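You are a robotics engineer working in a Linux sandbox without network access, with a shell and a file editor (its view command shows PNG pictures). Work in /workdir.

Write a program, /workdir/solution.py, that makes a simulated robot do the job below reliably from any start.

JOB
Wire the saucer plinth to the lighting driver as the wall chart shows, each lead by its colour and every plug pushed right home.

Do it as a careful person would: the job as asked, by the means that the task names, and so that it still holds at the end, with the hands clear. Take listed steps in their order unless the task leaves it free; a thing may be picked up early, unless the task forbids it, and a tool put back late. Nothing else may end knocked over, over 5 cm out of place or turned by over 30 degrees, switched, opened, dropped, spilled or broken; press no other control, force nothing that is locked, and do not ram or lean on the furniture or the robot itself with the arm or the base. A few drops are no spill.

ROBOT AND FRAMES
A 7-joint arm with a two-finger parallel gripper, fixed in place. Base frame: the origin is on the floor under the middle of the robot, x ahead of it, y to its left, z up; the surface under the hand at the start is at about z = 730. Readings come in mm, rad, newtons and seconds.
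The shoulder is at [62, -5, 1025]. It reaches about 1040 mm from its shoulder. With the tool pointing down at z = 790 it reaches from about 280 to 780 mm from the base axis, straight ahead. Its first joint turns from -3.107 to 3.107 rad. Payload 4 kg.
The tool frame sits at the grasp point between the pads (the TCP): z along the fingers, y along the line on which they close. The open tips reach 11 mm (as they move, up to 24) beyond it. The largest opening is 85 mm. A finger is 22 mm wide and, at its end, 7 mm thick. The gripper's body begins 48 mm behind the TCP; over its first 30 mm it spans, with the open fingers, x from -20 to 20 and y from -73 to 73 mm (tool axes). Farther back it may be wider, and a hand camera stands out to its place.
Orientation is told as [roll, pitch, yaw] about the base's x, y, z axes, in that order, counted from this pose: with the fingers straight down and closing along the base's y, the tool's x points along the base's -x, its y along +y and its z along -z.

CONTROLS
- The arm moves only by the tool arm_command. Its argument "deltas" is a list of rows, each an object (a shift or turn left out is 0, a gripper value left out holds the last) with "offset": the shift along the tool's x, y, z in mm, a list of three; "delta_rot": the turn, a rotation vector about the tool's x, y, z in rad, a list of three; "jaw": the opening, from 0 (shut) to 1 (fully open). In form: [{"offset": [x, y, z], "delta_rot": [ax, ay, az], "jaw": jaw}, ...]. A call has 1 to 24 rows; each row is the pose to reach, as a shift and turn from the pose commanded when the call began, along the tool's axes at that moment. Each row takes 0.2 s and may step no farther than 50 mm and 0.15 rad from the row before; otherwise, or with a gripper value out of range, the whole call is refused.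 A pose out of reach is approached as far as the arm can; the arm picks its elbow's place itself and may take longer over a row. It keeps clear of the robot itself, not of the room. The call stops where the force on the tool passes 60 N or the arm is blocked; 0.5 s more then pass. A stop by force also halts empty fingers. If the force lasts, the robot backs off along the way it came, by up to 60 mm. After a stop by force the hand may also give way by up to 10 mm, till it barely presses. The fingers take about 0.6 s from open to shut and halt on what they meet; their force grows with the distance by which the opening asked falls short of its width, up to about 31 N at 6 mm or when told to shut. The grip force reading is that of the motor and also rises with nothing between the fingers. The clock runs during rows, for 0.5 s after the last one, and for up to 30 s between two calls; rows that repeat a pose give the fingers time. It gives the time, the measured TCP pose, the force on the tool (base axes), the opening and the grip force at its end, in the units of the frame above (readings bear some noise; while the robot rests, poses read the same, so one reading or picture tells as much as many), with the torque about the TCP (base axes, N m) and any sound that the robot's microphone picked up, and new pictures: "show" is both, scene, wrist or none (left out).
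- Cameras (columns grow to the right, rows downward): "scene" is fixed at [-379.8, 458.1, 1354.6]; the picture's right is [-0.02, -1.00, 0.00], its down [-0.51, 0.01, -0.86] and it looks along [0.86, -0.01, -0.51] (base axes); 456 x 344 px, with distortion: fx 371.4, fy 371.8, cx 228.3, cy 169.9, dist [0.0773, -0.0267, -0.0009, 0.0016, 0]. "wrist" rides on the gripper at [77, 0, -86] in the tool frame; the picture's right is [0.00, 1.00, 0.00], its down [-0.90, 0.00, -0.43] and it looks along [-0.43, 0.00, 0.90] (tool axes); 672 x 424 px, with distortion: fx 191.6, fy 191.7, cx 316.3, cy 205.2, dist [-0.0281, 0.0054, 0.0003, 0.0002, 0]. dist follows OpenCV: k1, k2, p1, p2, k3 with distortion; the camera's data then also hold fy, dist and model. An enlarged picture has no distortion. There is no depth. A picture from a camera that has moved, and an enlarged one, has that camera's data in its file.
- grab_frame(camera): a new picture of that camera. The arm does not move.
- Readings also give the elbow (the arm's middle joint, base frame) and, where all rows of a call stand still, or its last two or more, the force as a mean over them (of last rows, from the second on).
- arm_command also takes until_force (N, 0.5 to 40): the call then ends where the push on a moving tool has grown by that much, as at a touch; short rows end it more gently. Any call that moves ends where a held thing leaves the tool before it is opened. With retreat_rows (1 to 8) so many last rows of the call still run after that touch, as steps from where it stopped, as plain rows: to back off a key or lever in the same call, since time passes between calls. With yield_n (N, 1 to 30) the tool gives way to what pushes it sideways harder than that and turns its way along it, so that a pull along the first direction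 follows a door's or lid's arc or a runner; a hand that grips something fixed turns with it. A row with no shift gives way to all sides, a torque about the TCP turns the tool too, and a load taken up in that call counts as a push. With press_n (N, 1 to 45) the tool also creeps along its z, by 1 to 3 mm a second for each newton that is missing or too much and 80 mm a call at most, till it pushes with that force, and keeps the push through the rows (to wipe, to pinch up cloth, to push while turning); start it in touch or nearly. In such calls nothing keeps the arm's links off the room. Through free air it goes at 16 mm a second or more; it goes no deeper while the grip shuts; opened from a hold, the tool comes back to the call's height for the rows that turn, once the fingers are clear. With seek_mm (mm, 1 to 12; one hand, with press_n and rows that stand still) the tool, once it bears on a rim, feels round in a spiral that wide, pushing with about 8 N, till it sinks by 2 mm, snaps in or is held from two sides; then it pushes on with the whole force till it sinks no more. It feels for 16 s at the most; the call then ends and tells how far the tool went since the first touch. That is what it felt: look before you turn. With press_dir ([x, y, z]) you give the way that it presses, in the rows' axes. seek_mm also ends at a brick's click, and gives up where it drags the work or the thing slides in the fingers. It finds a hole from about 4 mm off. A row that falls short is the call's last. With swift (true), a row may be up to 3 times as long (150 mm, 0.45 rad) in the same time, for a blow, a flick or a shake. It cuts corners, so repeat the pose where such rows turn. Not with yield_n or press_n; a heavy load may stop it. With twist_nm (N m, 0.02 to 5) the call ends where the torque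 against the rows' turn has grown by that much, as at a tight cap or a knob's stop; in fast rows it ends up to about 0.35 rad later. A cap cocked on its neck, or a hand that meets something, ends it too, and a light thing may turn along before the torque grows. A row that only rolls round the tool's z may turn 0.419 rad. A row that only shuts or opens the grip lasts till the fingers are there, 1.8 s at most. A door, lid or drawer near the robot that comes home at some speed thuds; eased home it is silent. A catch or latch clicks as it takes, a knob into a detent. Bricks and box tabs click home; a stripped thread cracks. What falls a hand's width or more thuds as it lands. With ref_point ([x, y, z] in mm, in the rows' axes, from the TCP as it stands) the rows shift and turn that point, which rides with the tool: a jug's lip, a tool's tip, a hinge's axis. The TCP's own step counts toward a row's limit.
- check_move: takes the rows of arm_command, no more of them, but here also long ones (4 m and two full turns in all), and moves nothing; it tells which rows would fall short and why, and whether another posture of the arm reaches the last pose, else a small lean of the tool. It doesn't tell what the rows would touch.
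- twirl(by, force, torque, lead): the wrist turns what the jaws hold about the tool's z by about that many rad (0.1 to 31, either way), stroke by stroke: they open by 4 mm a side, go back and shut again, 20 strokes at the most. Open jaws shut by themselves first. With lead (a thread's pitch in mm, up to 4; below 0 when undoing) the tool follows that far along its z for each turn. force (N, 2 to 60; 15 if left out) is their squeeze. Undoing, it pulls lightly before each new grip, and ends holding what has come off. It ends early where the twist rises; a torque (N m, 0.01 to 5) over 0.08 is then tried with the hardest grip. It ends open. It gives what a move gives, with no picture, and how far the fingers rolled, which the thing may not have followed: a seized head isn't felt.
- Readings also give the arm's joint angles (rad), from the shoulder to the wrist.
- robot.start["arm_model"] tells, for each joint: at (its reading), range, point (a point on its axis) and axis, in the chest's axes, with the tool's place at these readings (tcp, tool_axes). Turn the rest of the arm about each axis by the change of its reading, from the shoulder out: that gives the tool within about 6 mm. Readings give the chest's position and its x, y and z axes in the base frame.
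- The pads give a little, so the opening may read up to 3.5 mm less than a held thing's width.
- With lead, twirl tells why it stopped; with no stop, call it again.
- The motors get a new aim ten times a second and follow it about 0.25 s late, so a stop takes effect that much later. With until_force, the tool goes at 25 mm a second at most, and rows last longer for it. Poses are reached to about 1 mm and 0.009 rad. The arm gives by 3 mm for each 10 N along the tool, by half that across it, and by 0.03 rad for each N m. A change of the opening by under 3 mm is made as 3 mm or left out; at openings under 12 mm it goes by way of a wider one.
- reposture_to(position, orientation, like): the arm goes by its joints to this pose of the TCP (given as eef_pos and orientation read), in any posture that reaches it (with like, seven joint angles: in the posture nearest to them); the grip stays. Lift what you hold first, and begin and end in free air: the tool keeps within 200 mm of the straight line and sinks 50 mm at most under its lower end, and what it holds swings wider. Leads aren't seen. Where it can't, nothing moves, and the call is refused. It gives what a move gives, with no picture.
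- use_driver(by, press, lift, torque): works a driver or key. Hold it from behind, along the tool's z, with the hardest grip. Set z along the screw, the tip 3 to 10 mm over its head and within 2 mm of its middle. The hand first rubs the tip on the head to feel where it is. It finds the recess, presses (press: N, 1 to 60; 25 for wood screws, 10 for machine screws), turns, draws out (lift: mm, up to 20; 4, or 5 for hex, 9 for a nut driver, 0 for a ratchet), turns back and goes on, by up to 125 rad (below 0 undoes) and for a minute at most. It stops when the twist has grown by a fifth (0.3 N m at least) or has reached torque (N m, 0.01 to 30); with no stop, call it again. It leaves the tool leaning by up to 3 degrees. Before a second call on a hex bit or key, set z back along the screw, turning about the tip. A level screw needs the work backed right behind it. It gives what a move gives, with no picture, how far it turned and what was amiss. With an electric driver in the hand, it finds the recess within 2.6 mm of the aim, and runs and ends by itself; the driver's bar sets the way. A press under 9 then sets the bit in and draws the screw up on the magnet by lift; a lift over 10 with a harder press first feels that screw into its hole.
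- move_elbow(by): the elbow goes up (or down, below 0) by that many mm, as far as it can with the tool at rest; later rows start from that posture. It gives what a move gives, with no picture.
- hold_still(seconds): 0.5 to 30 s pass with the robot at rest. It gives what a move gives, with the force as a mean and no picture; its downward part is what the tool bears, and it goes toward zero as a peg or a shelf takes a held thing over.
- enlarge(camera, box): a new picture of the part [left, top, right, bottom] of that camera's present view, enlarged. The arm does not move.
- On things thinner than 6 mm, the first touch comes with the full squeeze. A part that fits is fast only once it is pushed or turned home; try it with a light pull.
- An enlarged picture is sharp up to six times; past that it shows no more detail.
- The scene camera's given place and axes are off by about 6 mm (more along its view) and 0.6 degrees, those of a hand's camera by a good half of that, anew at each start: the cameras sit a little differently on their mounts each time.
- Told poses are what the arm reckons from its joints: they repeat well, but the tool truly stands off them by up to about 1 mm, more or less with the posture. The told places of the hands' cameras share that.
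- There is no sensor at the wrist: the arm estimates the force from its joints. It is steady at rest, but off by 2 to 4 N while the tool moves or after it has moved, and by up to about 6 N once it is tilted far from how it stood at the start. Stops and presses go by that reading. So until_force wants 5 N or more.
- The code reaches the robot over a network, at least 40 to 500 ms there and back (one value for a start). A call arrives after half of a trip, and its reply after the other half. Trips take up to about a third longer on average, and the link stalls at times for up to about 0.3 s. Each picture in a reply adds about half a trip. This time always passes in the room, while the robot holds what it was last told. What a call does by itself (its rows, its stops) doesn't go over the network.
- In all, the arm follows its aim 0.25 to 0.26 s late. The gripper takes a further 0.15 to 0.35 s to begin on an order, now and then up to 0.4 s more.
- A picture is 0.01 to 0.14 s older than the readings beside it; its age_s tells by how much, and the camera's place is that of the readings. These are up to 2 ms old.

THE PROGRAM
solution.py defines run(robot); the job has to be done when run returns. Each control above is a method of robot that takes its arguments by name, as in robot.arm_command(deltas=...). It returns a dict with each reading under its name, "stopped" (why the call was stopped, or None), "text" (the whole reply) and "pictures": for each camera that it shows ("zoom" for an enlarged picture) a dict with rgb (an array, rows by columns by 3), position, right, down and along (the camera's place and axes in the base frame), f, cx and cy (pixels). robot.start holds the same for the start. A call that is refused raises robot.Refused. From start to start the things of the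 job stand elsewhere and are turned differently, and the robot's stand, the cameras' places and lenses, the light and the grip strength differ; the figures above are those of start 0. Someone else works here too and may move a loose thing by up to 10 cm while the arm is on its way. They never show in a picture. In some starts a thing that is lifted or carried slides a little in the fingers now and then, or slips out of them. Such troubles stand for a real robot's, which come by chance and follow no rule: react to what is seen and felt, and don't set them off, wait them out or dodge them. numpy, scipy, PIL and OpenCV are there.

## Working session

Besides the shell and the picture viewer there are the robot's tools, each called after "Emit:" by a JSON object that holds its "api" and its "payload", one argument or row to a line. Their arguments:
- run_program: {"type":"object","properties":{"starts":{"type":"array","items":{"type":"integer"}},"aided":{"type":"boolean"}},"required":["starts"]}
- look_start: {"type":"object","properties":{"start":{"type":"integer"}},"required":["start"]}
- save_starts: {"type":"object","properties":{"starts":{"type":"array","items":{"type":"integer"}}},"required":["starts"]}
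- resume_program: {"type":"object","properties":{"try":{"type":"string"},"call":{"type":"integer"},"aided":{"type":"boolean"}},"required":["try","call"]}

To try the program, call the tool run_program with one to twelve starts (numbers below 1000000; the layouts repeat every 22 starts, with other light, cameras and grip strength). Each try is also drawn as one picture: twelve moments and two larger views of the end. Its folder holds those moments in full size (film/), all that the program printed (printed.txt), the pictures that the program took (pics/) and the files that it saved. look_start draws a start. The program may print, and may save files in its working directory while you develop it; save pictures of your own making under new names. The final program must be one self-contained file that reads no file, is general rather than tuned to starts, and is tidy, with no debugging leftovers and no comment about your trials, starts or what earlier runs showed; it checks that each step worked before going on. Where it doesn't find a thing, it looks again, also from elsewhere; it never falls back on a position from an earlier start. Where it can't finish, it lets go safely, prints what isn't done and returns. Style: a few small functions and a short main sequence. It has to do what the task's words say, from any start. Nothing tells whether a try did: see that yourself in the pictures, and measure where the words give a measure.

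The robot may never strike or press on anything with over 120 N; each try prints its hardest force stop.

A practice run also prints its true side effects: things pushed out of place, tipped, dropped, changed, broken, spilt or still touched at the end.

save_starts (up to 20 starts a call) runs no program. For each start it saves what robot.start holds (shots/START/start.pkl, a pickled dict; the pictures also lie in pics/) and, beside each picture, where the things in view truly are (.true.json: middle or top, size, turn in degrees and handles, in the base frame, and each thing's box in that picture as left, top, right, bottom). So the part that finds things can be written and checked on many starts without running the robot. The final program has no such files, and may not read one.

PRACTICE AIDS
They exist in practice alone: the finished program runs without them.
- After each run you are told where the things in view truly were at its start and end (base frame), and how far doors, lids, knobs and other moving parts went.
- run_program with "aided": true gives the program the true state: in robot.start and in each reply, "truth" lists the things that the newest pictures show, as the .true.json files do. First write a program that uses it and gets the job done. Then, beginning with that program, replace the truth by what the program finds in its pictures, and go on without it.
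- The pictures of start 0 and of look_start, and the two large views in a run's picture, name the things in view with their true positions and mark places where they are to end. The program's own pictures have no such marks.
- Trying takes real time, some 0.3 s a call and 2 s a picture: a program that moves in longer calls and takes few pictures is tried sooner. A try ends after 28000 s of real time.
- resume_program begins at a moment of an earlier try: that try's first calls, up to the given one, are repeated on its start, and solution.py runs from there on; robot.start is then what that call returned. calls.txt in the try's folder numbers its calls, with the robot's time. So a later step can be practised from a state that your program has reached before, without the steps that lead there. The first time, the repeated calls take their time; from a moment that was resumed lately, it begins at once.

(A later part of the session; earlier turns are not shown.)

View /workdir/my/m.png

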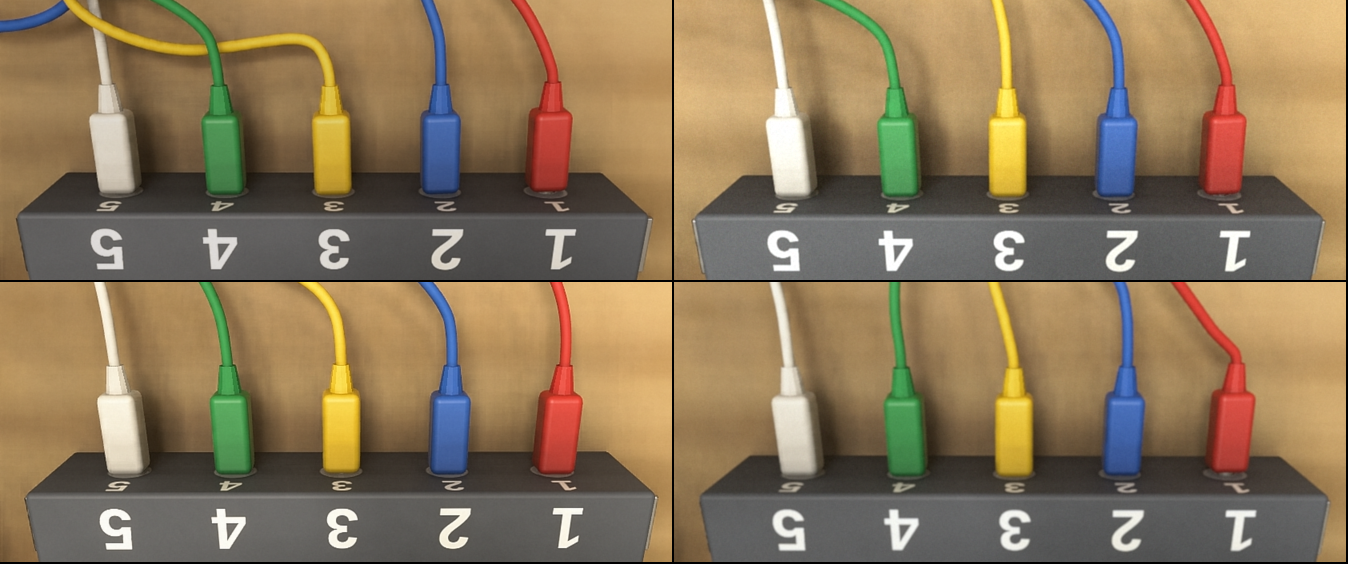

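```bash
cd /workdir && cat build.sh && wc -l parts/* && cat parts/core.py
```

```text
cd /workdir && cat parts/core.py parts/plugs.py parts/work.py parts/devlog.py > solution.py && python -m pyflakes solution.py 2>/dev/null; python -c "import ast;ast.parse(open('/workdir/solution.py').read())"
   20 parts/collect.py
  255 parts/core.py
   36 parts/devlog.py
   16 parts/flip.py
  151 parts/plugs.py
  101 parts/plugs_t.py
  251 parts/work.py
  830 total
"""Wires the saucer plinth to the lighting driver, lead by lead, as the wall chart shows."""
from collections import namedtuple
from itertools import combinations

import cv2
import numpy as np
from scipy.ndimage import map_coordinates
from scipy.optimize import least_squares
from scipy.spatial.transform import Rotation

# The wall chart: the lead in each socket of the driver, 1 to 5, and where it goes on the plinth.
CHART = [("red", "RIM"), ("blue", "DRIVE"), ("yellow", "DOME"), ("green", "BEACON"), ("white", "DECK")]
PLINTH_SOCKETS = ["DOME", "RIM", "DECK", "DRIVE", "BEACON"]

BENCH_HALF, BOX_HALF = 325.0, 100.0
OPEN, ROOM = 21.0, 18.5               # the gap with which the fingers go round a plug, and the room that takes
BENCH = 730.0                    # height of the bench top (all lengths in mm)
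SOCKET_Z, PITCH = BENCH + 27, 38.0
SAUCER_Z, SAUCER_BACK = BENCH + 120, 107.0
HALF, BODY, TIP = 6.5, 13.5, 23.0     # half a plug's width, half its body, its middle to either end
REST_Z = BENCH + HALF
LEAN = np.radians(12)            # the fingers lean forward by this much, for reach
UP = np.array([0.0, 0.0, 1.0])
TOOL_DOWN = np.diag([-1.0, 1.0, -1.0])

Spot = namedtuple("Spot", "at heading")    # a place, and the way a plug points there


class Stuck(Exception):
    """The job cannot go on."""


# ---------------------------------------------------------------- geometry

def ahead(heading):
    return np.array([np.cos(heading), np.sin(heading), 0.0])


def left(heading):
    return ahead(heading + np.pi / 2)


def wrap(angle):
    return (angle + np.pi) % (2 * np.pi) - np.pi


def level(point, z):
    return np.array([point[0], point[1], z])


def facing(heading, lean=LEAN):
    """Tool axes with the fingers down, leaning forward, and the camera behind them."""
    return Rotation.from_euler("xyz", [0, -lean, heading]).as_matrix() @ TOOL_DOWN


def grid(origin, first, second, extent, step):
    """Points of a plane: rows run along `first`, columns along `second`."""
    a = np.arange(extent[0], extent[1] + step / 2, step)
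    b = np.arange(extent[2], extent[3] + step / 2, step)
    return origin + a[:, None, None] * first + b[None, :, None] * second


def disc(inner, outer):
    y, x = np.mgrid[-outer:outer + 1, -outer:outer + 1]
    mask = (np.hypot(x, y) >= inner) & (np.hypot(x, y) <= outer)
    return (mask / mask.sum()).astype(np.float32)


class View:
    """A picture and its camera; `mount` corrects the camera's told place and axes."""

    def __init__(self, picture, mount=np.zeros(6)):
        self.picture, self.rgb = picture, picture.get("rgb")
        told = np.array([picture["right"], picture["down"], picture["along"]]).T
        self.eye = picture["position"] + told @ mount[:3]
        self.axes = told @ Rotation.from_rotvec(mount[3:]).as_matrix()
        self.centre = np.array([picture["cx"], picture["cy"]])

    def pixel(self, points):
        q = (points - self.eye) @ self.axes
        xy = q[..., :2] / np.maximum(q[..., 2:], 1)
        k1, k2 = self.picture.get("dist", (0, 0))[:2]
        r2 = np.minimum((xy ** 2).sum(-1, keepdims=True), 5)
        return self.centre + self.picture["f"] * xy * (1 + k1 * r2 + k2 * r2 ** 2)

    def colours(self, points):
        uv = self.pixel(points).astype(np.float32)
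        return cv2.remap(self.rgb, uv[..., 0], uv[..., 1], cv2.INTER_LINEAR).astype(np.float32)

    def slide(self, points, z):
        """Moves points along their lines of sight to the height z."""
        ray = points - self.eye
        return self.eye + ray * (z - self.eye[2]) / ray[..., 2:]


# ---------------------------------------------------------------- the arm

class Hand:
    """Moves the tool to poses in the base frame and takes pictures with its camera."""

    def __init__(self, robot):
        self.robot, self.mount = robot, np.zeros(6)
        self.note(robot.start)
        self.aim, self.aim_axes = self.at, self.axes
        self.lens = robot.start["pictures"]["wrist"]
        camera = View(self.lens)
        self.eye = self.axes.T @ (camera.eye - self.at)
        self.eye_axes = self.axes.T @ camera.axes

    def note(self, reply):
        self.reply, self.at = reply, np.array(reply["eef_pos"], float)
        self.axes = Rotation.from_euler("xyz", reply["orientation"]).as_matrix() @ TOOL_DOWN

    def move(self, to=None, axes=None, gap=None, step=48, rest=0, **options):
        """Goes in a straight line; tells whether it got about there without a stop."""
        to = self.aim if to is None else to
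        axes = self.aim_axes if axes is None else axes
        shift = self.aim_axes.T @ (to - self.aim)
        turn = Rotation.from_matrix(self.aim_axes.T @ axes).as_rotvec()
        count = int(np.clip(max(np.linalg.norm(shift) / step, np.linalg.norm(turn) / 0.135) + 1, 1, 24 - rest))
        parts = [k / count for k in range(1, count + 1)] + [1.0] * rest
        jaw = {} if gap is None else {"jaw": gap / 85}
        rows = [dict(offset=list(shift * k), delta_rot=list(turn * k), **jaw) for k in parts]
        self.note(self.robot.arm_command(deltas=rows, **options))
        tilt = Rotation.from_matrix(axes.T @ self.axes).magnitude()
        self.aim = to if np.linalg.norm(to - self.at) < 1.3 else self.at
        self.aim_axes = axes if tilt < 0.01 else self.axes
        return not self.reply["stopped"] and np.linalg.norm(to - self.at) < 12

    def look(self, points):
        """An enlarged picture of the hand camera that takes in these points."""
        axes = self.axes @ self.eye_axes
        plain = dict(self.lens, position=self.at + self.axes @ self.eye, right=axes[:, 0], down=axes[:, 1], along=axes[:, 2])
        size = np.array(self.lens["rgb"].shape[1::-1])
        uv = np.clip(View(plain, self.mount).pixel(np.reshape(points, (-1, 3))), 0, size)
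        span = size * np.clip((np.ptp(uv, axis=0) / size).max(), 1 / 6, 0.8)
        corner = np.clip((uv.min(0) + uv.max(0) - span) / 2, 0, size - span)
        box = [int(v) for v in np.r_[corner, corner + span]]
        return View(self.robot.enlarge(camera="wrist", box=box)["pictures"]["zoom"], self.mount)

    def flip_wrist(self, heading):
        """Takes the posture in which the last joint has room to turn either way."""
        for reach, height in ((420, 310), (470, 310), (470, 370), (520, 310), (400, 370)):
            place = level(reach * ahead(heading), BENCH + height)
            self.move(place, gap=85)
            for side in (-1, 1):
                like = [heading + 0.45 * side, 0.45, 0.8 * side, 1.55, 2.8 * side, -1.3, 0.4 * side]
                try:
                    self.note(self.robot.reposture_to(position=list(place), orientation=[0, 0, heading], like=like))
                except self.robot.Refused:
                    continue
                self.aim, self.aim_axes = place, facing(heading, 0)
                if abs(self.reply["joint angles"][6]) < 1.5:
                    return
        raise Stuck("the wrist cannot take its working posture")


# ---------------------------------------------------------------- the sockets

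def find_saucer(view):
    """The place of an orange dome amid a pale disc, or None."""
    points = grid(UP * SAUCER_Z, ahead(0), left(0), (-300, 1000, -1000, 1000), 3)
    rgb = view.colours(points)
    r, g, b = cv2.split(rgb)
    orange = (b < 0.5 * r) & (g < 0.75 * r) & (g > 0.3 * r) & (r > 90)
    pale = (rgb.min(2) > 0.75 * rgb.max(2)) & (g > 90)
    score = cv2.filter2D(np.float32(orange), -1, disc(0, 6)) * cv2.filter2D(np.float32(pale), -1, disc(10, 16))
    return points.reshape(-1, 3)[score.argmax()] if score.max() > 0.6 else None


def find_rings(view, near):
    """Points on the lines of sight to the socket rings on an upright face about `near`."""
    points = grid(near.at, UP, left(near.heading), (-70, 70, -170, 170), 0.5)
    grey = cv2.GaussianBlur(view.colours(points).mean(2), (0, 0), 1)
    ring = cv2.GaussianBlur(np.pad(disc(7, 15), 5), (0, 0), 1.2)
    score = np.pad(cv2.matchTemplate(grey, ring * 1e4, cv2.TM_CCOEFF_NORMED), 20)
    rings = []
    for i, j in np.argwhere((score > 0.6) & (score == cv2.dilate(score, np.ones((21, 21))))):
        weight = np.maximum(score[i - 2:i + 3, j - 2:j + 3] - 0.85 * score[i, j], 0)
        rings.append(np.tensordot(weight, points[i - 2:i + 3, j - 2:j + 3]) / weight.sum())
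    return view.slide(np.reshape(rings, (-1, 3)), SOCKET_Z)


def sockets_of(box):
    return box.at + np.outer(np.arange(2, -3, -1) * PITCH, left(box.heading))


def find_box(view, near):
    """The middle of a row of five rings, or None."""
    rings = find_rings(view, near)
    for a, b in combinations(rings, 2):
        across = (a - b) * np.sign((a - b) @ left(near.heading))
        box = Spot((a + b) / 2, np.arctan2(-across[0], across[1]))
        misses = np.linalg.norm(sockets_of(box)[:, None] - rings, axis=2).min(1)
        if misses.max() < 5 and np.linalg.norm(box.at - near.at) < 110:
            return box
    return None


def view_face(hand, box, turn, back, height, reach):
    heading = box.heading + turn
    hand.move(box.at - back * ahead(heading) + height * UP, facing(heading))
    return hand.look(grid(box.at, UP, left(box.heading), (-20, 20, -reach, reach), 20))


def search_box(hand, guesses, name):
    for guess in guesses:
        for back, height in ((130, 150), (90, 170)):
            box = find_box(view_face(hand, guess, 0, back, height, 170), guess)
            if box:
                return box
    raise Stuck(f"the {name} was not found")


def calibrate(hand, boxes):
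    """Looks at both rows of sockets from several sides; fits them and the camera's mount."""
    sights = []
    for index, box in enumerate(boxes):
        for turn, back, height in ((0.55, 90, 75), (0, 45, 95), (-0.55, 90, 75)):
            view = view_face(hand, box, turn, back, height, 100)
            for ring in find_rings(view, box):
                misses = np.linalg.norm(sockets_of(box) - ring, axis=1)
                if misses.min() < 12:
                    sights.append((index, misses.argmin(), view.picture, view.pixel(ring)))
    if len(sights) < 16:
        raise Stuck("too few sockets were seen")

    def unpack(x):
        return x[:6], [Spot(level(v, SOCKET_Z), v[2]) for v in x[6:].reshape(-1, 3)]

    def errors(x):
        mount, fitted = unpack(x)
        rows = [sockets_of(box) for box in fitted]
        off = [(View(picture, mount).pixel(rows[i][k]) - uv) * 700 / picture["f"] for i, k, picture, uv in sights]
        return np.r_[np.ravel(off), mount[:3] / 3, mount[3:] / 0.006]

    start = np.r_[np.zeros(6), np.ravel([[*box.at[:2], box.heading] for box in boxes])]
    fit = least_squares(errors, start, loss="soft_l1", f_scale=2, x_scale="jac")
    hand.mount, boxes = unpack(fit.x)
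    log('CAL', len(sights), hand.mount[:3].round(2), np.degrees(hand.mount[3:]).round(2), 'rms', fit.fun[:-6].std().round(2), [(b.at.round(1), np.degrees(b.heading).round(1)) for b in boxes])  #DBG
    return boxes


def survey(hand):
    """Finds the plinth by its saucer and the driver beside it; returns (driver, plinth)."""
    saucer = find_saucer(View(hand.robot.start["pictures"]["scene"]))
    if saucer is None:
        raise Stuck("no saucer")
    heading = np.arctan2(saucer[1], saucer[0])
    hand.flip_wrist(heading)
    turns = [heading, heading + 0.4, heading - 0.4]
    plinth = search_box(hand, [Spot(level(saucer, SOCKET_Z) - SAUCER_BACK * ahead(h), h) for h in turns], "plinth")
    sides = [260, 340, -260, -340]
    driver = search_box(hand, [Spot(plinth.at + s * left(plinth.heading), plinth.heading) for s in sides], "driver")
    return calibrate(hand, [driver, plinth])
```

```bash
cd /workdir && cat parts/plugs.py && cat parts/devlog.py
```

```text
# ---------------------------------------------------------------- seeing plugs and cords

def ramp(value, zero, one):
    return np.clip((value - zero) / (one - zero), 0, 1)


def against_wood(rgb, step):
    """Log ratios green/red and blue/green and log brightness, less those of the wood nearby."""
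    r, g, b = cv2.split(np.log(cv2.GaussianBlur(rgb, (0, 0), 0.7) + 4))
    tones, usual = np.dstack([g - r, b - g, g]), np.float32([-0.26, -0.45, 5.1])
    wood = (abs(tones - usual) < (0.24, 0.27, 0.9)).all(2)
    tones -= np.median(tones[wood], axis=0) if wood.mean() > 0.03 else usual
    wood = np.float32((abs(tones) < (0.22, 0.17, 0.8)).all(2))
    nearby, weight = [cv2.GaussianBlur(v, (0, 0), 18 / step) for v in (tones * wood[..., None], wood)]
    return cv2.split(tones - nearby / (weight[..., None] + 0.02))


def paints(rgb, step):
    """For each lead's colour, how much each pixel has it, from 0 to 1."""
    x, y, bright = against_wood(rgb, step)
    lit = ramp(rgb.max(2), 25, 40)
    yellow = lit * ramp(y - 0.6 * x, -0.12, -0.26) * ramp(x, -0.15, -0.05) * ramp(x, 0.42, 0.3)
    rimmed = cv2.morphologyEx(yellow, cv2.MORPH_CLOSE, np.uint8(disc(0, int(HALF / step)) > 0))
    return {
        "red": lit * ramp(x, -0.22, -0.42),
        "blue": lit * ramp(y, 0.42, 0.6) * ramp(x, 0.05, 0.2) * ramp(y - x, 0.05, 0.2),
        "yellow": np.maximum(yellow, rimmed * ramp(bright, -0.02, 0.05) * ramp(y, 0.15, 0.08)),  # its top may glare
        "green": lit * ramp(x, 0.25, 0.5) * ramp(y, 0.3, 0.15),
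        "white": ramp(y, 0.12, 0.24) * ramp(y, 0.6, 0.47) * ramp(x, 0.4, 0.3) * ramp(x, -0.05, 0.03) * ramp(y + bright, 0.05, 0.25),
    }


def plug_parts():
    """Corner points of a plug's body, sleeve and start of cord; x points along the pin."""
    signs = np.array(np.meshgrid(*[(-1, 1)] * 3)).reshape(3, -1).T
    body = np.vstack([signs * (np.array([BODY, HALF, HALF]) - 1.2 + 1.2 * bulge) for bulge in np.eye(3)])
    turn = np.linspace(0, 2 * np.pi, 12, endpoint=False)
    rims = [np.c_[np.full(12, x), r * np.cos(turn), r * np.sin(turn)] for x, r in ((-BODY, 4.3), (-TIP, 2.8), (-33, 1.5))]
    return body, np.vstack(rims[:2]), np.vstack(rims[1:])


class TopView:
    """A picture laid out on the level plane through `origin`, and the colours in it."""
    PARTS = plug_parts()

    def __init__(self, view, origin, extent, step):
        self.view, self.step, self.z = view, step, origin.at[2]
        self.frame = np.array([ahead(origin.heading), left(origin.heading)])
        self.points = grid(origin.at, *self.frame, extent, step)
        self.rgb = view.colours(self.points)  #DBG
        self.paint = paints(view.colours(self.points), step)

    def about(self, spot):
        """How far each place lies ahead of a spot, and to its left."""
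        return (self.points - spot.at) @ ahead(spot.heading), (self.points - spot.at) @ left(spot.heading)

    def distance(self, point):
        return np.hypot(*self.about(Spot(point, 0)))

    def cells(self, points):
        """The rows and columns under which points in space show."""
        return (self.view.slide(points, self.z) - self.points[0, 0]) @ self.frame.T / self.step

    def sample(self, values, points):
        cells = self.cells(points)
        return map_coordinates(values, cells.reshape(-1, 2).T, order=0).reshape(cells.shape[:-1])

    def best(self, values):
        return self.points.reshape(-1, 3)[values.argmax()]

    def others(self, colour):
        return np.max([paint for name, paint in self.paint.items() if name != colour], axis=0)

    def cover(self, values, plug, grow=1.0):
        """The sum of the values within a plug's outline, and the area of that outline."""
        axes = np.array([ahead(plug.heading), left(plug.heading), UP])
        outlines = [self.cells(plug.at + grow * part @ axes)[:, ::-1] for part in self.PARTS]
        corner = np.floor(np.vstack(outlines).min(0)) - 1
        size = np.int32(np.vstack(outlines).max(0) + 3 - corner)
        mask = np.zeros(4 * size[::-1], np.uint8)
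        for outline in outlines:
            cv2.fillConvexPoly(mask, cv2.convexHull(np.int32(((outline - corner) * 4 + 1.5) * 16)), 255, shift=4)
        mask = cv2.resize(mask, size, interpolation=cv2.INTER_AREA) / 255
        return (mask * cv2.warpAffine(values, np.c_[np.eye(2), -corner], size)).sum(), mask.sum()


def climb(score, start, steps, rounds=4):
    """Pattern search for the best score."""
    best, top = np.array(start, float), score(start)
    for shrink in 0.5 ** np.arange(rounds):
        for _ in range(12):
            tries = [best + sign * shrink * move for move in np.diag(steps) for sign in (-1, 1)]
            scores = [score(x) for x in tries]
            if max(scores) <= top:
                break
            best, top = tries[np.argmax(scores)], max(scores)
    return best


def track_of(top, plug, colour):
    """Follows the cord back from a plug, under whatever crosses it, in steps of 5 mm."""
    track = [Spot(plug.at - TIP * ahead(plug.heading), plug.heading)]
    seen = top.paint[colour] + 0.5 * top.others(colour)
    turns = np.linspace(-0.7, 0.7, 29)
    while len(track) < 26:
        at, heading = track[-1]
        rays = np.array([at - np.outer(np.arange(3, 16), ahead(heading + turn)) for turn in turns])
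        weight = top.sample(seen, rays).mean(1) - 0.2 * abs(turns)
        if weight.max() < 0.25:
            break
        heading += np.average(turns, weights=np.maximum(weight - 0.85 * weight.max(), 0))
        track.append(Spot(at - 5 * ahead(heading), heading))
    return track


def fit_plug(top, colour, near):
    """Fits a plug's outline to the patch of its colour at `near`; also tells how well, up to 1."""
    own, other = top.paint[colour], top.others(colour)
    evidence = own - np.clip(1 - own - other, 0, 1)

    def spot(x):
        return Spot(level(x, top.z), wrap(x[2]))

    def score(x):
        return top.cover(evidence, spot(x))[0]

    heading = max(np.arange(0, 2 * np.pi, 0.2), key=lambda h: score([*near[:2], h]))
    plug = spot(max((climb(score, [*near[:2], h], [2, 2, 0.12]) for h in (heading, heading + np.pi)), key=score))
    (inside, area), (around, wider) = top.cover(own, plug), top.cover(own, plug, 1.6)
    hidden = min(top.cover(other, plug)[0], inside, area - inside)
    corded = min(len(track_of(top, plug, colour)) / 4, 1)
    return plug, corded * ((inside + 0.6 * hidden) / area - 0.5 * (around - inside) / (wider - area))


def find_plugs(top, colour, where):
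    """What may be plugs of one colour in a part of a top view, as (plug, how well it fits)."""
    own, radius = top.paint[colour], int(HALF / top.step)
    near, wide, far = [cv2.filter2D(own, -1, disc(0, k * radius), borderType=cv2.BORDER_CONSTANT) for k in (1, 2, 5)]
    density, found = (near + wide) * (far < 0.35) * where, []
    for _ in range(5):
        if density.max() < 0.75:
            break
        peak = top.best(density)
        plug, fit = fit_plug(top, colour, peak)
        along, across = top.about(plug)
        density[(abs(along + 5) < TIP + 5) & (abs(across) < HALF + 2) | (top.distance(peak) < 8)] = 0
        if top.sample(where, plug.at) and all(np.linalg.norm(plug.at - p.at) > 9 for p, _ in found):
            found.append((plug, fit))
    return sorted(found, key=lambda entry: -entry[1])


import pickle as _pk
_out = []
def log(*a):
    _out.append(' '.join(str(x) for x in a))
class _Spy:
    def __init__(s, robot):
        s._r = robot; s.start = robot.start; s.Refused = robot.Refused; s.log = []; s.tag = ''; s.n = 0
    def __getattr__(s, name):
        f = getattr(s._r, name)
        def call(**kw):
            r = f(**kw); s.n += 1
            for cam, p in r.get('pictures', {}).items():
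                s.log.append(dict(cam=cam, n=s.n, tag=s.tag, pic={k: v for k, v in p.items() if k != 'rgb'}, truth=r.get('truth'), hand=getattr(s,'state',lambda:None)()))
                log('  pic', s.n, cam, s.tag, 'index', len(s.log) - 1)
            if 'eef_pos' in r and name not in ('enlarge', 'grab_frame'):
                extra = {k: v for k, v in r.items() if k not in ('time_s','eef_pos','orientation','force','ft_torque','gripper_width','grasp_force','joint angles','elbow','text','pictures','truth','chest position','chest axes','mean force') and not k.startswith('joints allow') and v is not None}
                log('  .', s.n, r['time_s'], r['eef_pos'], r['orientation'], 'F', r['force'], 'w', r['gripper_width'], r['grasp_force'], 'q', r['joint angles'][3:], {k:str(v)[:70] for k,v in extra.items()} or '', 'OUT OF REACH' if 'out of reach' in r['text'] else '')
            s.last = r
            return r
        return call
_run = run
_Hand_init = Hand.__init__
def _init(self, robot):
    _Hand_init(self, robot)
    robot.state = lambda: dict(at=self.at, axes=self.axes, mount=self.mount, boxes=[tuple(b) for b in getattr(self,'boxes',[])])
Hand.__init__ = _init
def run(robot):
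    np.set_printoptions(precision=2, suppress=True, linewidth=200, legacy='1.25')
    spy = _Spy(robot)
    try:
        _run(spy)
    finally:
        _pk.dump(spy.log, open('log.pkl', 'wb'))
        open('dbg.txt', 'w').write('\n'.join(_out) + '\n')
```

```bash
cd /workdir && cat parts/work.py && cat brief.sh && ls runs my | head -80
```

```text
# ---------------------------------------------------------------- looking at the bench

class Site:
    """The two boxes, the middle of their front, and each lead's two seats (driver, plinth)."""

    def __init__(self, driver, plinth):
        def seat(box, index):
            return Spot(sockets_of(box)[index] - BODY * ahead(box.heading), box.heading)

        self.boxes = driver, plinth
        self.front = Spot(level((driver.at + plinth.at) / 2, REST_Z), driver.heading)
        self.seats = {colour: [seat(driver, number), seat(plinth, PLINTH_SOCKETS.index(name))]
                      for number, (colour, name) in enumerate(CHART)}

    def place(self, back, across):
        return self.front.at - back * ahead(self.front.heading) + across * left(self.front.heading)

    def across(self, point):
        return (point - self.front.at) @ left(self.front.heading)

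    def near_boxes(self, top, front, side):
        return np.any([(along > -front) & (abs(across) < BOX_HALF + side) for along, across in map(top.about, self.boxes)], axis=0)


def look_down(hand, site, centre, depth, width, height, behind):
    """A top view that reaches so far about `centre`, taken from a little behind it."""
    heading = site.front.heading
    axes, extent = facing(heading, 0), (-depth, depth, -width, width)
    hand.move(level(centre, BENCH + height) - behind * ahead(heading) - axes @ hand.eye, axes)
    view = hand.look(grid(centre, ahead(heading), left(heading), extent, 10))
    return TopView(view, Spot(centre, heading), extent, 0.5 if depth < 80 else 1)


def find_loose(hand, site, wanted, side=1):
    """Looks the bench over, closer if need be, for so many loose plugs of each colour."""
    wide = [(135, 140 * side, 185, 215, 370), (135, -140 * side, 185, 215, 370)]
    close = [(back, across * side, 125, 140, 300) for back in (70, 250) for across in (250, 85, -85, -250)]
    found = {colour: [] for colour in wanted}
    for index, (back, across, depth, width, height) in enumerate(wide + close):
        top = look_down(hand, site, site.place(back, across), depth, width, height, 40)
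        where = (abs(top.about(site.front)[1]) < BENCH_HALF) & ~site.near_boxes(top, 5, 0)
        where &= np.pad(np.ones(np.subtract(where.shape, 40), bool), 20)
        for colour, plugs in found.items():
            seated = [top.distance(top.view.slide(seat.at, REST_Z)) < 16 for seat in site.seats[colour]]
            seen = sorted(plugs + find_plugs(top, colour, where & ~np.any(seated, axis=0)), key=lambda entry: -entry[1])
            plugs[:] = [(p, fit) for k, (p, fit) in enumerate(seen) if all(np.linalg.norm(p.at - q.at) > 10 for q, _ in seen[:k])]
        log("FOUND", index, {c: [(p.at[:2].round(), round(f, 2)) for p, f in v] for c, v in found.items()})
        enough = 0.68 if index else 0.8
        if all(sum(fit > enough for _, fit in found[colour]) >= count for colour, count in wanted.items()):
            break
    return {colour: [plug for plug, fit in found[colour][:count] if fit > 0.5] for colour, count in wanted.items()}


def room_map(top, site, plug, track):
    """For each place, how far it is from anything but bare wood and this end of this lead."""
    things = np.uint8(np.max(list(top.paint.values()), axis=0) > 0.6)
    things = cv2.morphologyEx(things, cv2.MORPH_OPEN, np.ones((2, 2)))
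    along, across = top.about(plug)
    things[(abs(along) < TIP + 4) & (abs(across) < HALF + 3)] = 0
    for row, column in np.int32(top.cells(np.array([spot.at for spot in track]))):
        cv2.circle(things, (column, row), int(6 / top.step), 0, -1)
    things[site.near_boxes(top, 8, 20)] = 1
    return cv2.distanceTransform(1 - things, cv2.DIST_L2, 5).clip(0, 500) * top.step


def look_close(hand, site, plug, colour):
    """Where a plug lies exactly (None if it is gone), and whether the fingers can go round it."""
    top = look_down(hand, site, plug.at, 55, 55, 270, 25)
    plug, fit = (find_plugs(top, colour, top.distance(plug.at) < 16) or [(None, 0)])[0]
    if fit < 0.45:
        return None, False
    room = top.sample(room_map(top, site, plug, track_of(top, plug, colour)), plug.at - 3 * ahead(plug.heading))
    log("CLOSE", colour, plug, round(fit, 2), room.round(1))
    return plug, fit > 0.7 and room > ROOM


def seat_gaps(hand, site):
    """For each lead, how far its two plugs stand out of their seats; None where there is no plug."""
    gaps = {colour: [] for colour in site.seats}
    for end, box in enumerate(site.boxes):
        top = look_down(hand, site, box.at - 30 * ahead(box.heading), 45, 105, 280, 50)
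        for colour, seats in site.seats.items():
            seat = seats[end]
            plug, fit = fit_plug(top, colour, seat.at)
            there = fit > 0.6 and np.linalg.norm(plug.at - seat.at) < 7.5 and abs(wrap(plug.heading - seat.heading)) < 0.3
            gaps[colour].append((seat.at - plug.at) @ ahead(seat.heading) if there else None)
    log("GAPS", {c: [g if g is None else round(g, 1) for g in v] for c, v in gaps.items()})
    return gaps


# ---------------------------------------------------------------- handling plugs

def hold(plug, back=0.0, up=0.0):
    """The tool's pose that holds a plug by its sides, or would after going forward and down."""
    axes = facing(plug.heading)
    return plug.at - (3 + back) * ahead(plug.heading) - 17 * axes[:, 2] + (3 + up) * UP, axes


def holds_plug(hand):
    return abs(hand.reply["gripper_width"] - 2 * HALF) < 1.5


def let_go(hand):
    hand.move(gap=OPEN + 2, rest=2)
    hand.move(hand.aim - 65 * hand.aim_axes[:, 2], step=22)


def grip(hand, plug):
    """Shuts the fingers on a plug's body; tells whether they have it."""
    hand.move(*hold(plug, up=65), gap=OPEN)
    hand.move(*hold(plug, up=22), step=22)
    hand.move(*hold(plug), step=8)
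    hand.move(gap=0, rest=2)
    return holds_plug(hand)


def carry(hand, plug, seat):
    """Takes the gripped plug to just before its socket; tells whether it is still in the fingers."""
    way = ((plug, 15, 12, 10), (plug, 20, 62, 25), (seat, 35, 42, 30), (seat, 15, 0, 14))
    return all(hand.move(*hold(spot, back, up), step=step) and holds_plug(hand) for spot, back, up, step in way)


def press(hand, seat):
    """Pushes the held plug in, harder once its pin is in the hole; tells whether it snapped home."""
    hand.robot.tag = "push"; hand.look(grid(seat.at, ahead(seat.heading), left(seat.heading), (-50, 30, -30, 30), 10))  #DBG
    for force in (22, 38):
        hand.move(*hold(seat, back=-20), step=4, until_force=force)
        short = (hold(seat)[0] - hand.at) @ ahead(seat.heading)
        log("PUSH", force, round(short, 1), hand.reply.get("heard"))
        if "snap" in str(hand.reply.get("heard")):
            return True
        if not -4 < short < 7:
            break
    return False


def lay_down(hand, site):
    """Puts whatever the fingers still hold back on the bench, clear of the boxes."""
    log("FAILED", hand.reply["gripper_width"])
    if hand.reply["gripper_width"] > 1 and hand.at[2] > BENCH + 35:
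        backward = -ahead(site.front.heading)
        hand.move(hand.aim + max(80 - (hand.at - site.front.at) @ backward, 0) * backward, step=10)
        hand.move(level(hand.aim, BENCH + 29), step=8, until_force=8)


def draw_out(hand, site, plug, colour):
    """Takes a hemmed-in plug by its cord, draws it out and lays it where there is room."""
    hand.robot.tag = "clear"  #DBG
    top = look_down(hand, site, plug.at - 40 * ahead(plug.heading), 130, 130, 330, 10)
    track = track_of(top, plug, colour)
    room = room_map(top, site, plug, track)
    grips = track[2:] or [Spot(plug.at - 33 * ahead(plug.heading), plug.heading)]
    cord = max(grips, key=lambda g: min(top.sample(room, g.at), 18) - 0.07 * np.linalg.norm(g.at - plug.at))
    backward = -ahead(cord.heading)
    out = np.linalg.norm(cord.at - plug.at).clip(40, 70) * backward
    along, across = top.about(site.front)
    merit = np.minimum(room, 32) - 0.12 * top.distance(plug.at + out) + 0.04 * top.distance(site.place(80, 0))
    behind = along + max((cord.at - plug.at) @ ahead(site.front.heading), 0)
    shift = top.best(merit - 99 * ((behind > -75) | (along < -250) | (abs(across) > 270))) - plug.at
    log("CLEAR", colour, "track", len(track), "grip", np.linalg.norm(cord.at - plug.at).round(), top.sample(room, cord.at).round(), "shift", shift.round(), top.sample(room, plug.at + shift).round())
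    hand.robot.log[-1]["plan"] = dict(plug=tuple(plug), track=[t.at for t in track], grip=tuple(cord), out=out, shift=shift)  #DBG
    at = level(cord.at, BENCH + 25)
    hand.move(at + 65 * UP, facing(cord.heading, 0), gap=16)
    hand.move(at + 20 * UP, step=23)
    hand.move(at, step=7)
    hand.move(gap=0, rest=2)
    log("CORD", hand.reply["gripper_width"])
    for way in (out + 10 * UP, shift - 15 * backward + 35 * UP, shift + 3 * UP):
        hand.move(at + way, step=14)
    let_go(hand)


# ---------------------------------------------------------------- the job

def first_move(site, plugs, seats):
    """Which plug goes to which seat next, so that the cord is neither twisted nor dragged far."""
    if len(plugs) == 1:
        return plugs[0], min(seats, key=lambda seat: np.linalg.norm(seat.at - plugs[0].at))
    plugs = sorted(plugs, key=lambda plug: -plug.at @ sum(left(p.heading) for p in plugs))

    def trouble(end):
        inward = (site.across(plugs[end].at) - site.across(seats[end].at)) * (1, -1)[end]
        return max(np.linalg.norm(seats[end].at - plugs[1 - end].at) - 300, 0) + 70 * (inward > 10) + 0.05 * abs(inward)

    end = min((0, 1), key=trouble)
    return plugs[end], seats[end]


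def wire_lead(hand, site, colour, seats, near):
    """Puts a plug of this colour into each of these seats."""
    awkward = False
    for _ in range(10):
        hand.robot.tag = "over"  #DBG
        plugs = find_loose(hand, site, {colour: len(seats)}, np.sign(near) or 1)[colour]
        if not plugs:
            return
        plug, seat = first_move(site, plugs, seats)
        near = site.across(plug.at)
        hand.robot.tag = "near"  #DBG
        plug, free = look_close(hand, site, plug, colour)
        if plug is None:
            continue
        if awkward or not free:
            draw_out(hand, site, plug, colour)
            awkward = False
            continue
        awkward = not grip(hand, plug)
        if not awkward and carry(hand, plug, seat) and press(hand, seat):
            seats = [s for s in seats if s is not seat]
        else:
            lay_down(hand, site)
        let_go(hand)
        if not seats:
            return


def wire_all(hand, site, empty):
    """Wires short leads that lie in the middle first: the cords of the others will cross there."""
    hand.robot.tag = "over"  #DBG
    loose = find_loose(hand, site, {colour: len(seats) for colour, seats in empty.items()})
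    lies = {colour: np.mean([site.across(plug.at) for plug in plugs] or 0) for colour, plugs in loose.items()}
    span = {colour: np.linalg.norm(a.at - b.at) for colour, (a, b) in site.seats.items()}
    for colour in sorted(empty, key=lambda c: abs(lies[c]) + 0.3 * span[c]):
        wire_lead(hand, site, colour, empty[colour], lies[colour])


def check(hand, site):
    """Pushes home any plug that stands out; returns the seats that have no plug home, by colour."""
    hand.robot.tag = "check"  #DBG
    empty = {}
    for colour, gaps in seat_gaps(hand, site).items():
        for seat, gap in zip(site.seats[colour], gaps):
            if gap is None:
                empty.setdefault(colour, []).append(seat)
    return empty


def run(robot):
    hand = Hand(robot)
    site = Site(*survey(hand))
    hand.boxes = site.boxes  #DBG
    empty = site.seats
    for _ in range(2):
        wire_all(hand, site, empty)
        empty = check(hand, site)
        if not empty:
            break
    robot.tag = "end"; look_down(hand, site, site.place(135, 0), 185, 300, 370, 40)  #DBG
    print("left:", {c: len(v) for c, v in empty.items() if v})
for d in "$@"; do echo "== $d"; grep -v '^  ' $d/dbg.txt | sed 's/^FOUND \([2-9]\).*/S\1/' | grep -v '^FOUND\|^CAL' | sed 's/Spot(at=array(\[\([-0-9]*\)[.0-9 ]*, *\([-0-9]*\)[.0-9 ]*, *736.5 *\]), heading=\(-\?[0-9]*\.[0-9]\{0,2\}\)[0-9e-]*)/\1,\2 h\3/; s/^CLOSE/>/; s/PUSH 22/P/; s/   *0\.\]/]/' | awk '/^>|^GAPS/{printf "\n"} {printf "%s | ", $0}' | cut -c1-200; echo; done
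my:
S.pkl
a.txt
b.txt
m.png
scenes0.png
scenes1.png
wrists0.png
wrists1.png

runs:
003_start0
004_start0
005_start0
006_start0
007_start0
007_start1
007_start13
007_start15
007_start19
007_start2
007_start3
007_start4
007_start5
007_start6
007_start7
007_start9
008_start13
008_start14
008_start2
009_start3
009_start6
009_start9
010_start0
010_start3
010_start6
010_start9
011_start1
011_start14
011_start3
011_start9
```

```bash
cd /workdir && ls runs/011_start14 runs/011_start14/film && sh brief.sh runs/011_* && cat seq.py && cat show.py && cat load.py
```

```text
runs/011_start14:
calls.txt
dbg.txt
film
film.png
log.pkl
pics
printed.txt
solution.py

runs/011_start14/film:
00_0s.png
01_51s.png
02_75s.png
03_115s.png
04_161s.png
05_227s.png
06_282s.png
07_389s.png
08_534s.png
09_697s.png
10_773s.png
11_904s.png
== runs/011_start1

> white 212,491 h0.55 0.89 34.0 | P -0.9 snap | 
> white 234,458 h0.55 0.88 56.3 | P -1.9 snap | 
> blue 352,442 h0.86 0.91 23.1 | P -0.4 snap | 
> blue 322,469 h0.77 0.9 51.0 | P -1.0 snap | 
> green 115,563 h0.81 0.94 17.0 | CLEAR green track 26 grip 33.0 19.0 shift [-73.  -4.] 32.0 | CORD 6.0 | 
> green ,560 h0.83 0.93 30.3 | P -0.4 snap | 
> green 148,535 h1.06 0.89 11.3 | CLEAR green track 26 grip 38.0 18.0 shift [ -9. -44.] 32.0 | CORD 2.1 | 
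> green 161,485 h0.67 0.93 45.9 | P 0.1 snap | 
> red 161,643 h0.86 0.92 10.0 | CLEAR red track 26 grip 33.0 22.0 shift [-31. -30.] 32.0 | CORD 2.1 | 
> red 132,620 h0.87 0.92 32.9 | P 1.7 None | PUSH 38 -0.5 snap | 
> red 191,616 h0.89 0.93 24.9 | P 1.4 None | PUSH 38 -0.9 snap | 
> yellow 367,294 h0.95 0.92 35.0 | P -0.6 snap | 
> yellow 344,334 h-0.45 0.92 30.2 | P 1.9 snap | 
GAPS {'red': [0.2, 0.2], 'blue': [0.0, 0.2], 'yellow': [1.1, 0.4], 'green': [0.4, 0.4], 'white': [0.5, 0.2]} | 

== runs/011_start14

> white 451,76 h0.41 0.89 34.0 | P -0.5 snap | 
> white 467,38 h0.51 0.88 52.3 | P -0.4 snap | 
> blue 413,-51 h-0.57 0.89 16.5 | CLEAR blue track 26 grip 33.0 21.0 shift [-41.  15.] 32.0 | CORD 6.3 | 
> blue 376,-44 h-0.51 0.88 36.1 | P 0.7 snap | 
> blue 457,-54 h-0.94 0.9 14.5 | CLEAR blue track 26 grip 53.0 16.0 shift [-45.  15.] 32.0 | CORD 2.7 | 
> blue 419,-31 h-0.91 0.91 10.9 | CLEAR blue track 26 grip 33.0 16.0 shift [-29.  -0.] 32.0 | CORD 2.7 | 
> blue 392,-5 h-0.91 0.9 11.7 | CLEAR blue track 26 grip 79.0 23.0 shift [-42. -52.] 32.0 | CORD 2.7 | 
> blue 370,-21 h-0.74 0.92 11.7 | CLEAR blue track 26 grip 33.0 18.0 shift [-42.   4.] 32.0 | CORD 6.0 | 
> blue 337,-14 h-0.94 0.92 12.0 | CLEAR blue track 26 grip 33.0 17.0 shift [-21.  -8.] 32.0 | CORD 5.7 | 
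> blue 334,-13 h-0.97 0.92 11.7 | CLEAR blue track 26 grip 33.0 19.0 shift [-19. -10.] 33.0 | CORD 6.0 | 
> blue 329,-18 h-1.02 0.92 12.0 | CLEAR blue track 26 grip 33.0 18.0 shift [ 7. 48.] 32.0 | CORD 6.0 | 
> blue 337,30 h-1.03 0.92 11.7 | CLEAR blue track 26 grip 33.0 21.0 shift [-21.  -8.] 32.0 | CORD 6.0 | 
> red 482,214 h-0.12 0.92 33.3 | P -0.4 snap | 
> red 477,174 h-0.12 0.92 250.0 | P 3.7 None | PUSH 38 -0.5 snap | 
> yellow ,-115 h0.49 0.92 29.7 | P -0.7 snap | 
> yellow ,-132 h-1.14 0.92 48.7 | P 0.2 snap | 
> green 499,304 h0.02 0.93 33.0 | P -0.3 snap | S2 | 
> green 504,263 h0.74 0.81 21.7 | FAILED 12.9 | 
> green 484,138 h0.35 0.79 9.8 | CLEAR green track 26 grip 33.0 7.0 shift [-54.  22.] 32.0 | CORD 2.7 | 
> green 500,159 h-0.08 0.94 13.7 | CLEAR green track 26 grip 43.0 7.0 shift [-72.  34.] 32.0 | CORD 2.7 | 
> green 427,193 h-0.35 0.95 11.0 | CLEAR green track 26 grip 33.0 14.0 shift [-39.  35.] 32.0 | CORD 2.4 | 
> green 390,215 h-0.46 0.95 9.3 | CLEAR green track 26 grip 48.0 20.0 shift [-61.   8.] 32.0 | CORD 2.4 | 
> green 455,191 h-0.40 0.94 19.4 | P 0.4 snap | 
GAPS {'red': [2.0, 1.2], 'blue': [None, 0.2], 'yellow': [None, 0.5], 'green': [None, 0.0], 'white': [0.5, None]} | 
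> white 438,-0 h0.16 0.82 9.5 | CLEAR white track 26 grip 33.0 24.0 shift [-42. -12.] 32.0 | CORD 6.3 | 
> white 398,-15 h0.04 0.88 28.8 | P -0.5 snap | 
> green 390,142 h0.55 0.93 10.4 | CLEAR green track 8 grip 33.0 7.0 shift [-70. -19.] 32.0 | CORD 6.0 | 
> green 324,80 h1.08 0.93 23.5 | P 4.1 None | PUSH 38 1.4 None | FAILED 12.9 | 
> green 503,143 h-0.23 0.93 29.4 | P 7.2 None | FAILED 12.9 | 
> green 486,154 h-0.05 0.94 45.5 | P 1.0 None | PUSH 38 -0.9 snap | 
> blue 380,-67 h-2.19 0.9 26.8 | P 1.2 snap | 
> yellow 390,168 h-0.25 0.94 27.1 | P -1.0 snap | 
GAPS {'red': [1.8, 1.2], 'blue': [0.5, 0.2], 'yellow': [0.2, 0.5], 'green': [0.0, 0.5], 'white': [0.5, 0.7]} | 

== runs/011_start3

> white 315,489 h0.43 0.89 31.3 | P 0.1 snap | 
> white 329,453 h0.41 0.89 56.5 | P -0.4 snap | 
> red 213,510 h0.69 0.92 28.5 | P -0.8 snap | 
> red 244,489 h0.29 0.92 17.2 | CLEAR red track 26 grip 33.0 41.0 shift [-38. -11.] 46.0 | CORD 6.1 | 
> red 211,476 h0.01 0.91 44.2 | P 0.3 snap | 
> blue 352,345 h0.96 0.9 19.4 | P 0.1 snap | 
> blue 324,377 h0.87 0.91 16.4 | CLEAR blue track 26 grip 68.0 20.0 shift [-34. -65.] 32.0 | CORD 2.9 | 
> blue 279,322 h1.0 0.89 19.4 | P -0.4 snap | 
> yellow 362,347 h-0.74 0.91 19.8 | P 0.6 snap | 
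> yellow 384,298 h-0.68 0.9 250.0 | P 1.8 snap | 
> green 158,602 h0.64 0.86 10.9 | CLEAR green track 26 grip 33.0 34.0 shift [-31. -25.] 36.0 | CORD 2.9 | 
> green 129,581 h0.67 0.93 39.5 | P 0.8 snap | 
> green 188,576 h1.45 0.8 17.6 | CLEAR green track 26 grip 53.0 12.0 shift [-34. -66.] 32.0 | CORD 2.5 | 
> green 153,573 h1.59 0.93 24.5 | P 4.8 None | PUSH 38 -1.7 snap | 
GAPS {'red': [1.6, 0.9], 'blue': [0.4, 0.4], 'yellow': [0.4, 0.9], 'green': [0.0, 0.5], 'white': [0.7, 0.5]} | 

== runs/011_start9

> white 348,442 h1.10 0.89 34.0 | P -1.0 snap | 
> white 384,425 h0.87 0.89 250.0 | P -0.1 snap | 
> red 259,535 h0.74 0.92 33.5 | P -0.9 snap | 
> red 287,506 h0.62 0.92 49.8 | P -0.2 snap | 
> blue 441,327 h0.79 0.9 34.5 | P 0.6 snap | 
> blue 411,354 h0.81 0.86 10.0 | CLEAR blue track 26 grip 33.0 23.0 shift [-26. -35.] 32.0 | CORD 2.4 | 
> blue 380,335 h0.98 0.9 18.6 | P -0.4 snap | 
> yellow 506,324 h1.37 0.92 33.1 | P -0.1 snap | 
> yellow 529,330 h-0.23 0.92 44.2 | P 0.0 snap | 
> green 189,595 h0.58 0.93 33.5 | P -0.9 snap | 
> green 226,575 h1.88 0.93 10.0 | CLEAR green track 26 grip 38.0 6.0 shift [-15. -42.] 32.0 | CORD 4.3 | 
> green 201,574 h2.10 0.93 36.4 | P 0.2 snap | 
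GAPS {'red': [1.2, 0.4], 'blue': [0.2, 0.4], 'yellow': [0.4, 0.7], 'green': [0.0, 0.4], 'white': [0.0, 0.0]} | 

# the overviews of one run, laid out on the bench
from load import *
import sys
exec(open('parts/core.py').read())
ims=[]
for arg in sys.argv[1:]:
    run,_,sel=arg.partition('@'); L=load('runs/'+run)
    O=[(i,l) for i,l in enumerate(L) if l['tag'] in('over','end','clear') and l['cam']=='zoom']
    if sel=='end': O=O[-1:]
    elif sel: a,b=map(int,sel.split(':')); O=[o for o in O if a<=o[0]<=b]
    for i,a in O:
        d,p=[Spot(*x) for x in a['hand']['boxes']]; o=level((d.at+p.at)/2,736.5); F=np.array([-ahead(d.heading),-left(d.heading)])
        pts=grid(o,*F,(-30,300,-330,330),1.7)
        im=np.ascontiguousarray(View(pic(a),a['hand']['mount']).colours(pts).astype(np.uint8))
        px=lambda q: tuple(int(v) for v in (((q-pts[0,0])@F.T)/1.7)[::-1])
        if 'plan' in a:
            P=a['plan']; cv2.circle(im,px(P['grip'][0]),4,(0,0,0),1); cv2.arrowedLine(im,px(P['plug'][0]),px(P['plug'][0]+P['shift']),(255,0,255),1)
        cv2.putText(im,f"{run[4:]} {i} n{a['n']}",(4,im.shape[0]-6),0,0.45,(255,0,255),1); ims.append(im)
tile(ims,min(4,len(ims)),'my/m.png')
from load import *
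import sys
ims=[]
for a in sys.argv[2:]:
    run,idx=a.split(':'); L=load('runs/'+run)
    for i in idx.split(','):
        l=L[int(i)]; im=pic(l)['rgb']; cv2.putText(im,f"{run} {i} {l['tag']}",(4,20),0,0.7,(255,0,255),2); ims.append(im)
tile(ims,int(sys.argv[1]),'my/m.png',min(1,1500/(674*int(sys.argv[1]))))
import pickle,glob,json,cv2,numpy as np
np.set_printoptions(precision=2,suppress=True,linewidth=200)
def load(run):
    L=pickle.load(open(f'{run}/log.pkl','rb'))
    files=sorted(f for f in glob.glob(f'{run}/pics/*.json') if '.true' not in f and '/000_' not in f)
    byc={}
    for f in files: byc.setdefault(f.split('_')[-1][:-5],[]).append(f)
    for l in L:
        f=byc[l['cam']].pop(0); l['file']=f[:-5]+'.png'
    return L
def pic(l):
    return dict(l['pic'],rgb=cv2.imread(l['file'])[:,:,::-1].copy())
def things(l):
    T=l['truth']
    return (T['things'] if isinstance(T,dict) else T) or []
def tile(ims,cols,out,scale=1):
    H=max(i.shape[0] for i in ims); W=max(i.shape[1] for i in ims)
    ims=[np.pad(np.clip(i,0,255).astype(np.uint8),((0,H-i.shape[0]+2),(0,W-i.shape[1]+2),(0,0))) for i in ims]
    while len(ims)%cols: ims.append(ims[0]*0)
    m=np.vstack([np.hstack(ims[i:i+cols]) for i in range(0,len(ims),cols)])[:,:,::-1]
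    cv2.imwrite(out,cv2.resize(m,None,fx=scale,fy=scale,interpolation=cv2.INTER_AREA) if scale!=1 else m)
```

View /workdir/start0/pics/000_scene.png

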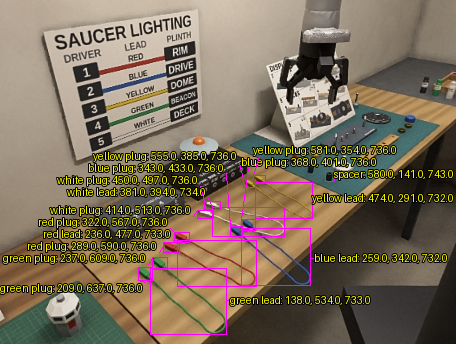

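```bash
cd /workdir && python seq.py 011_start14@0:45 && python -c "
import cv2; print(cv2.imread('/workdir/my/m.png').shape)"
```

```text
(1182, 1564, 3)
```

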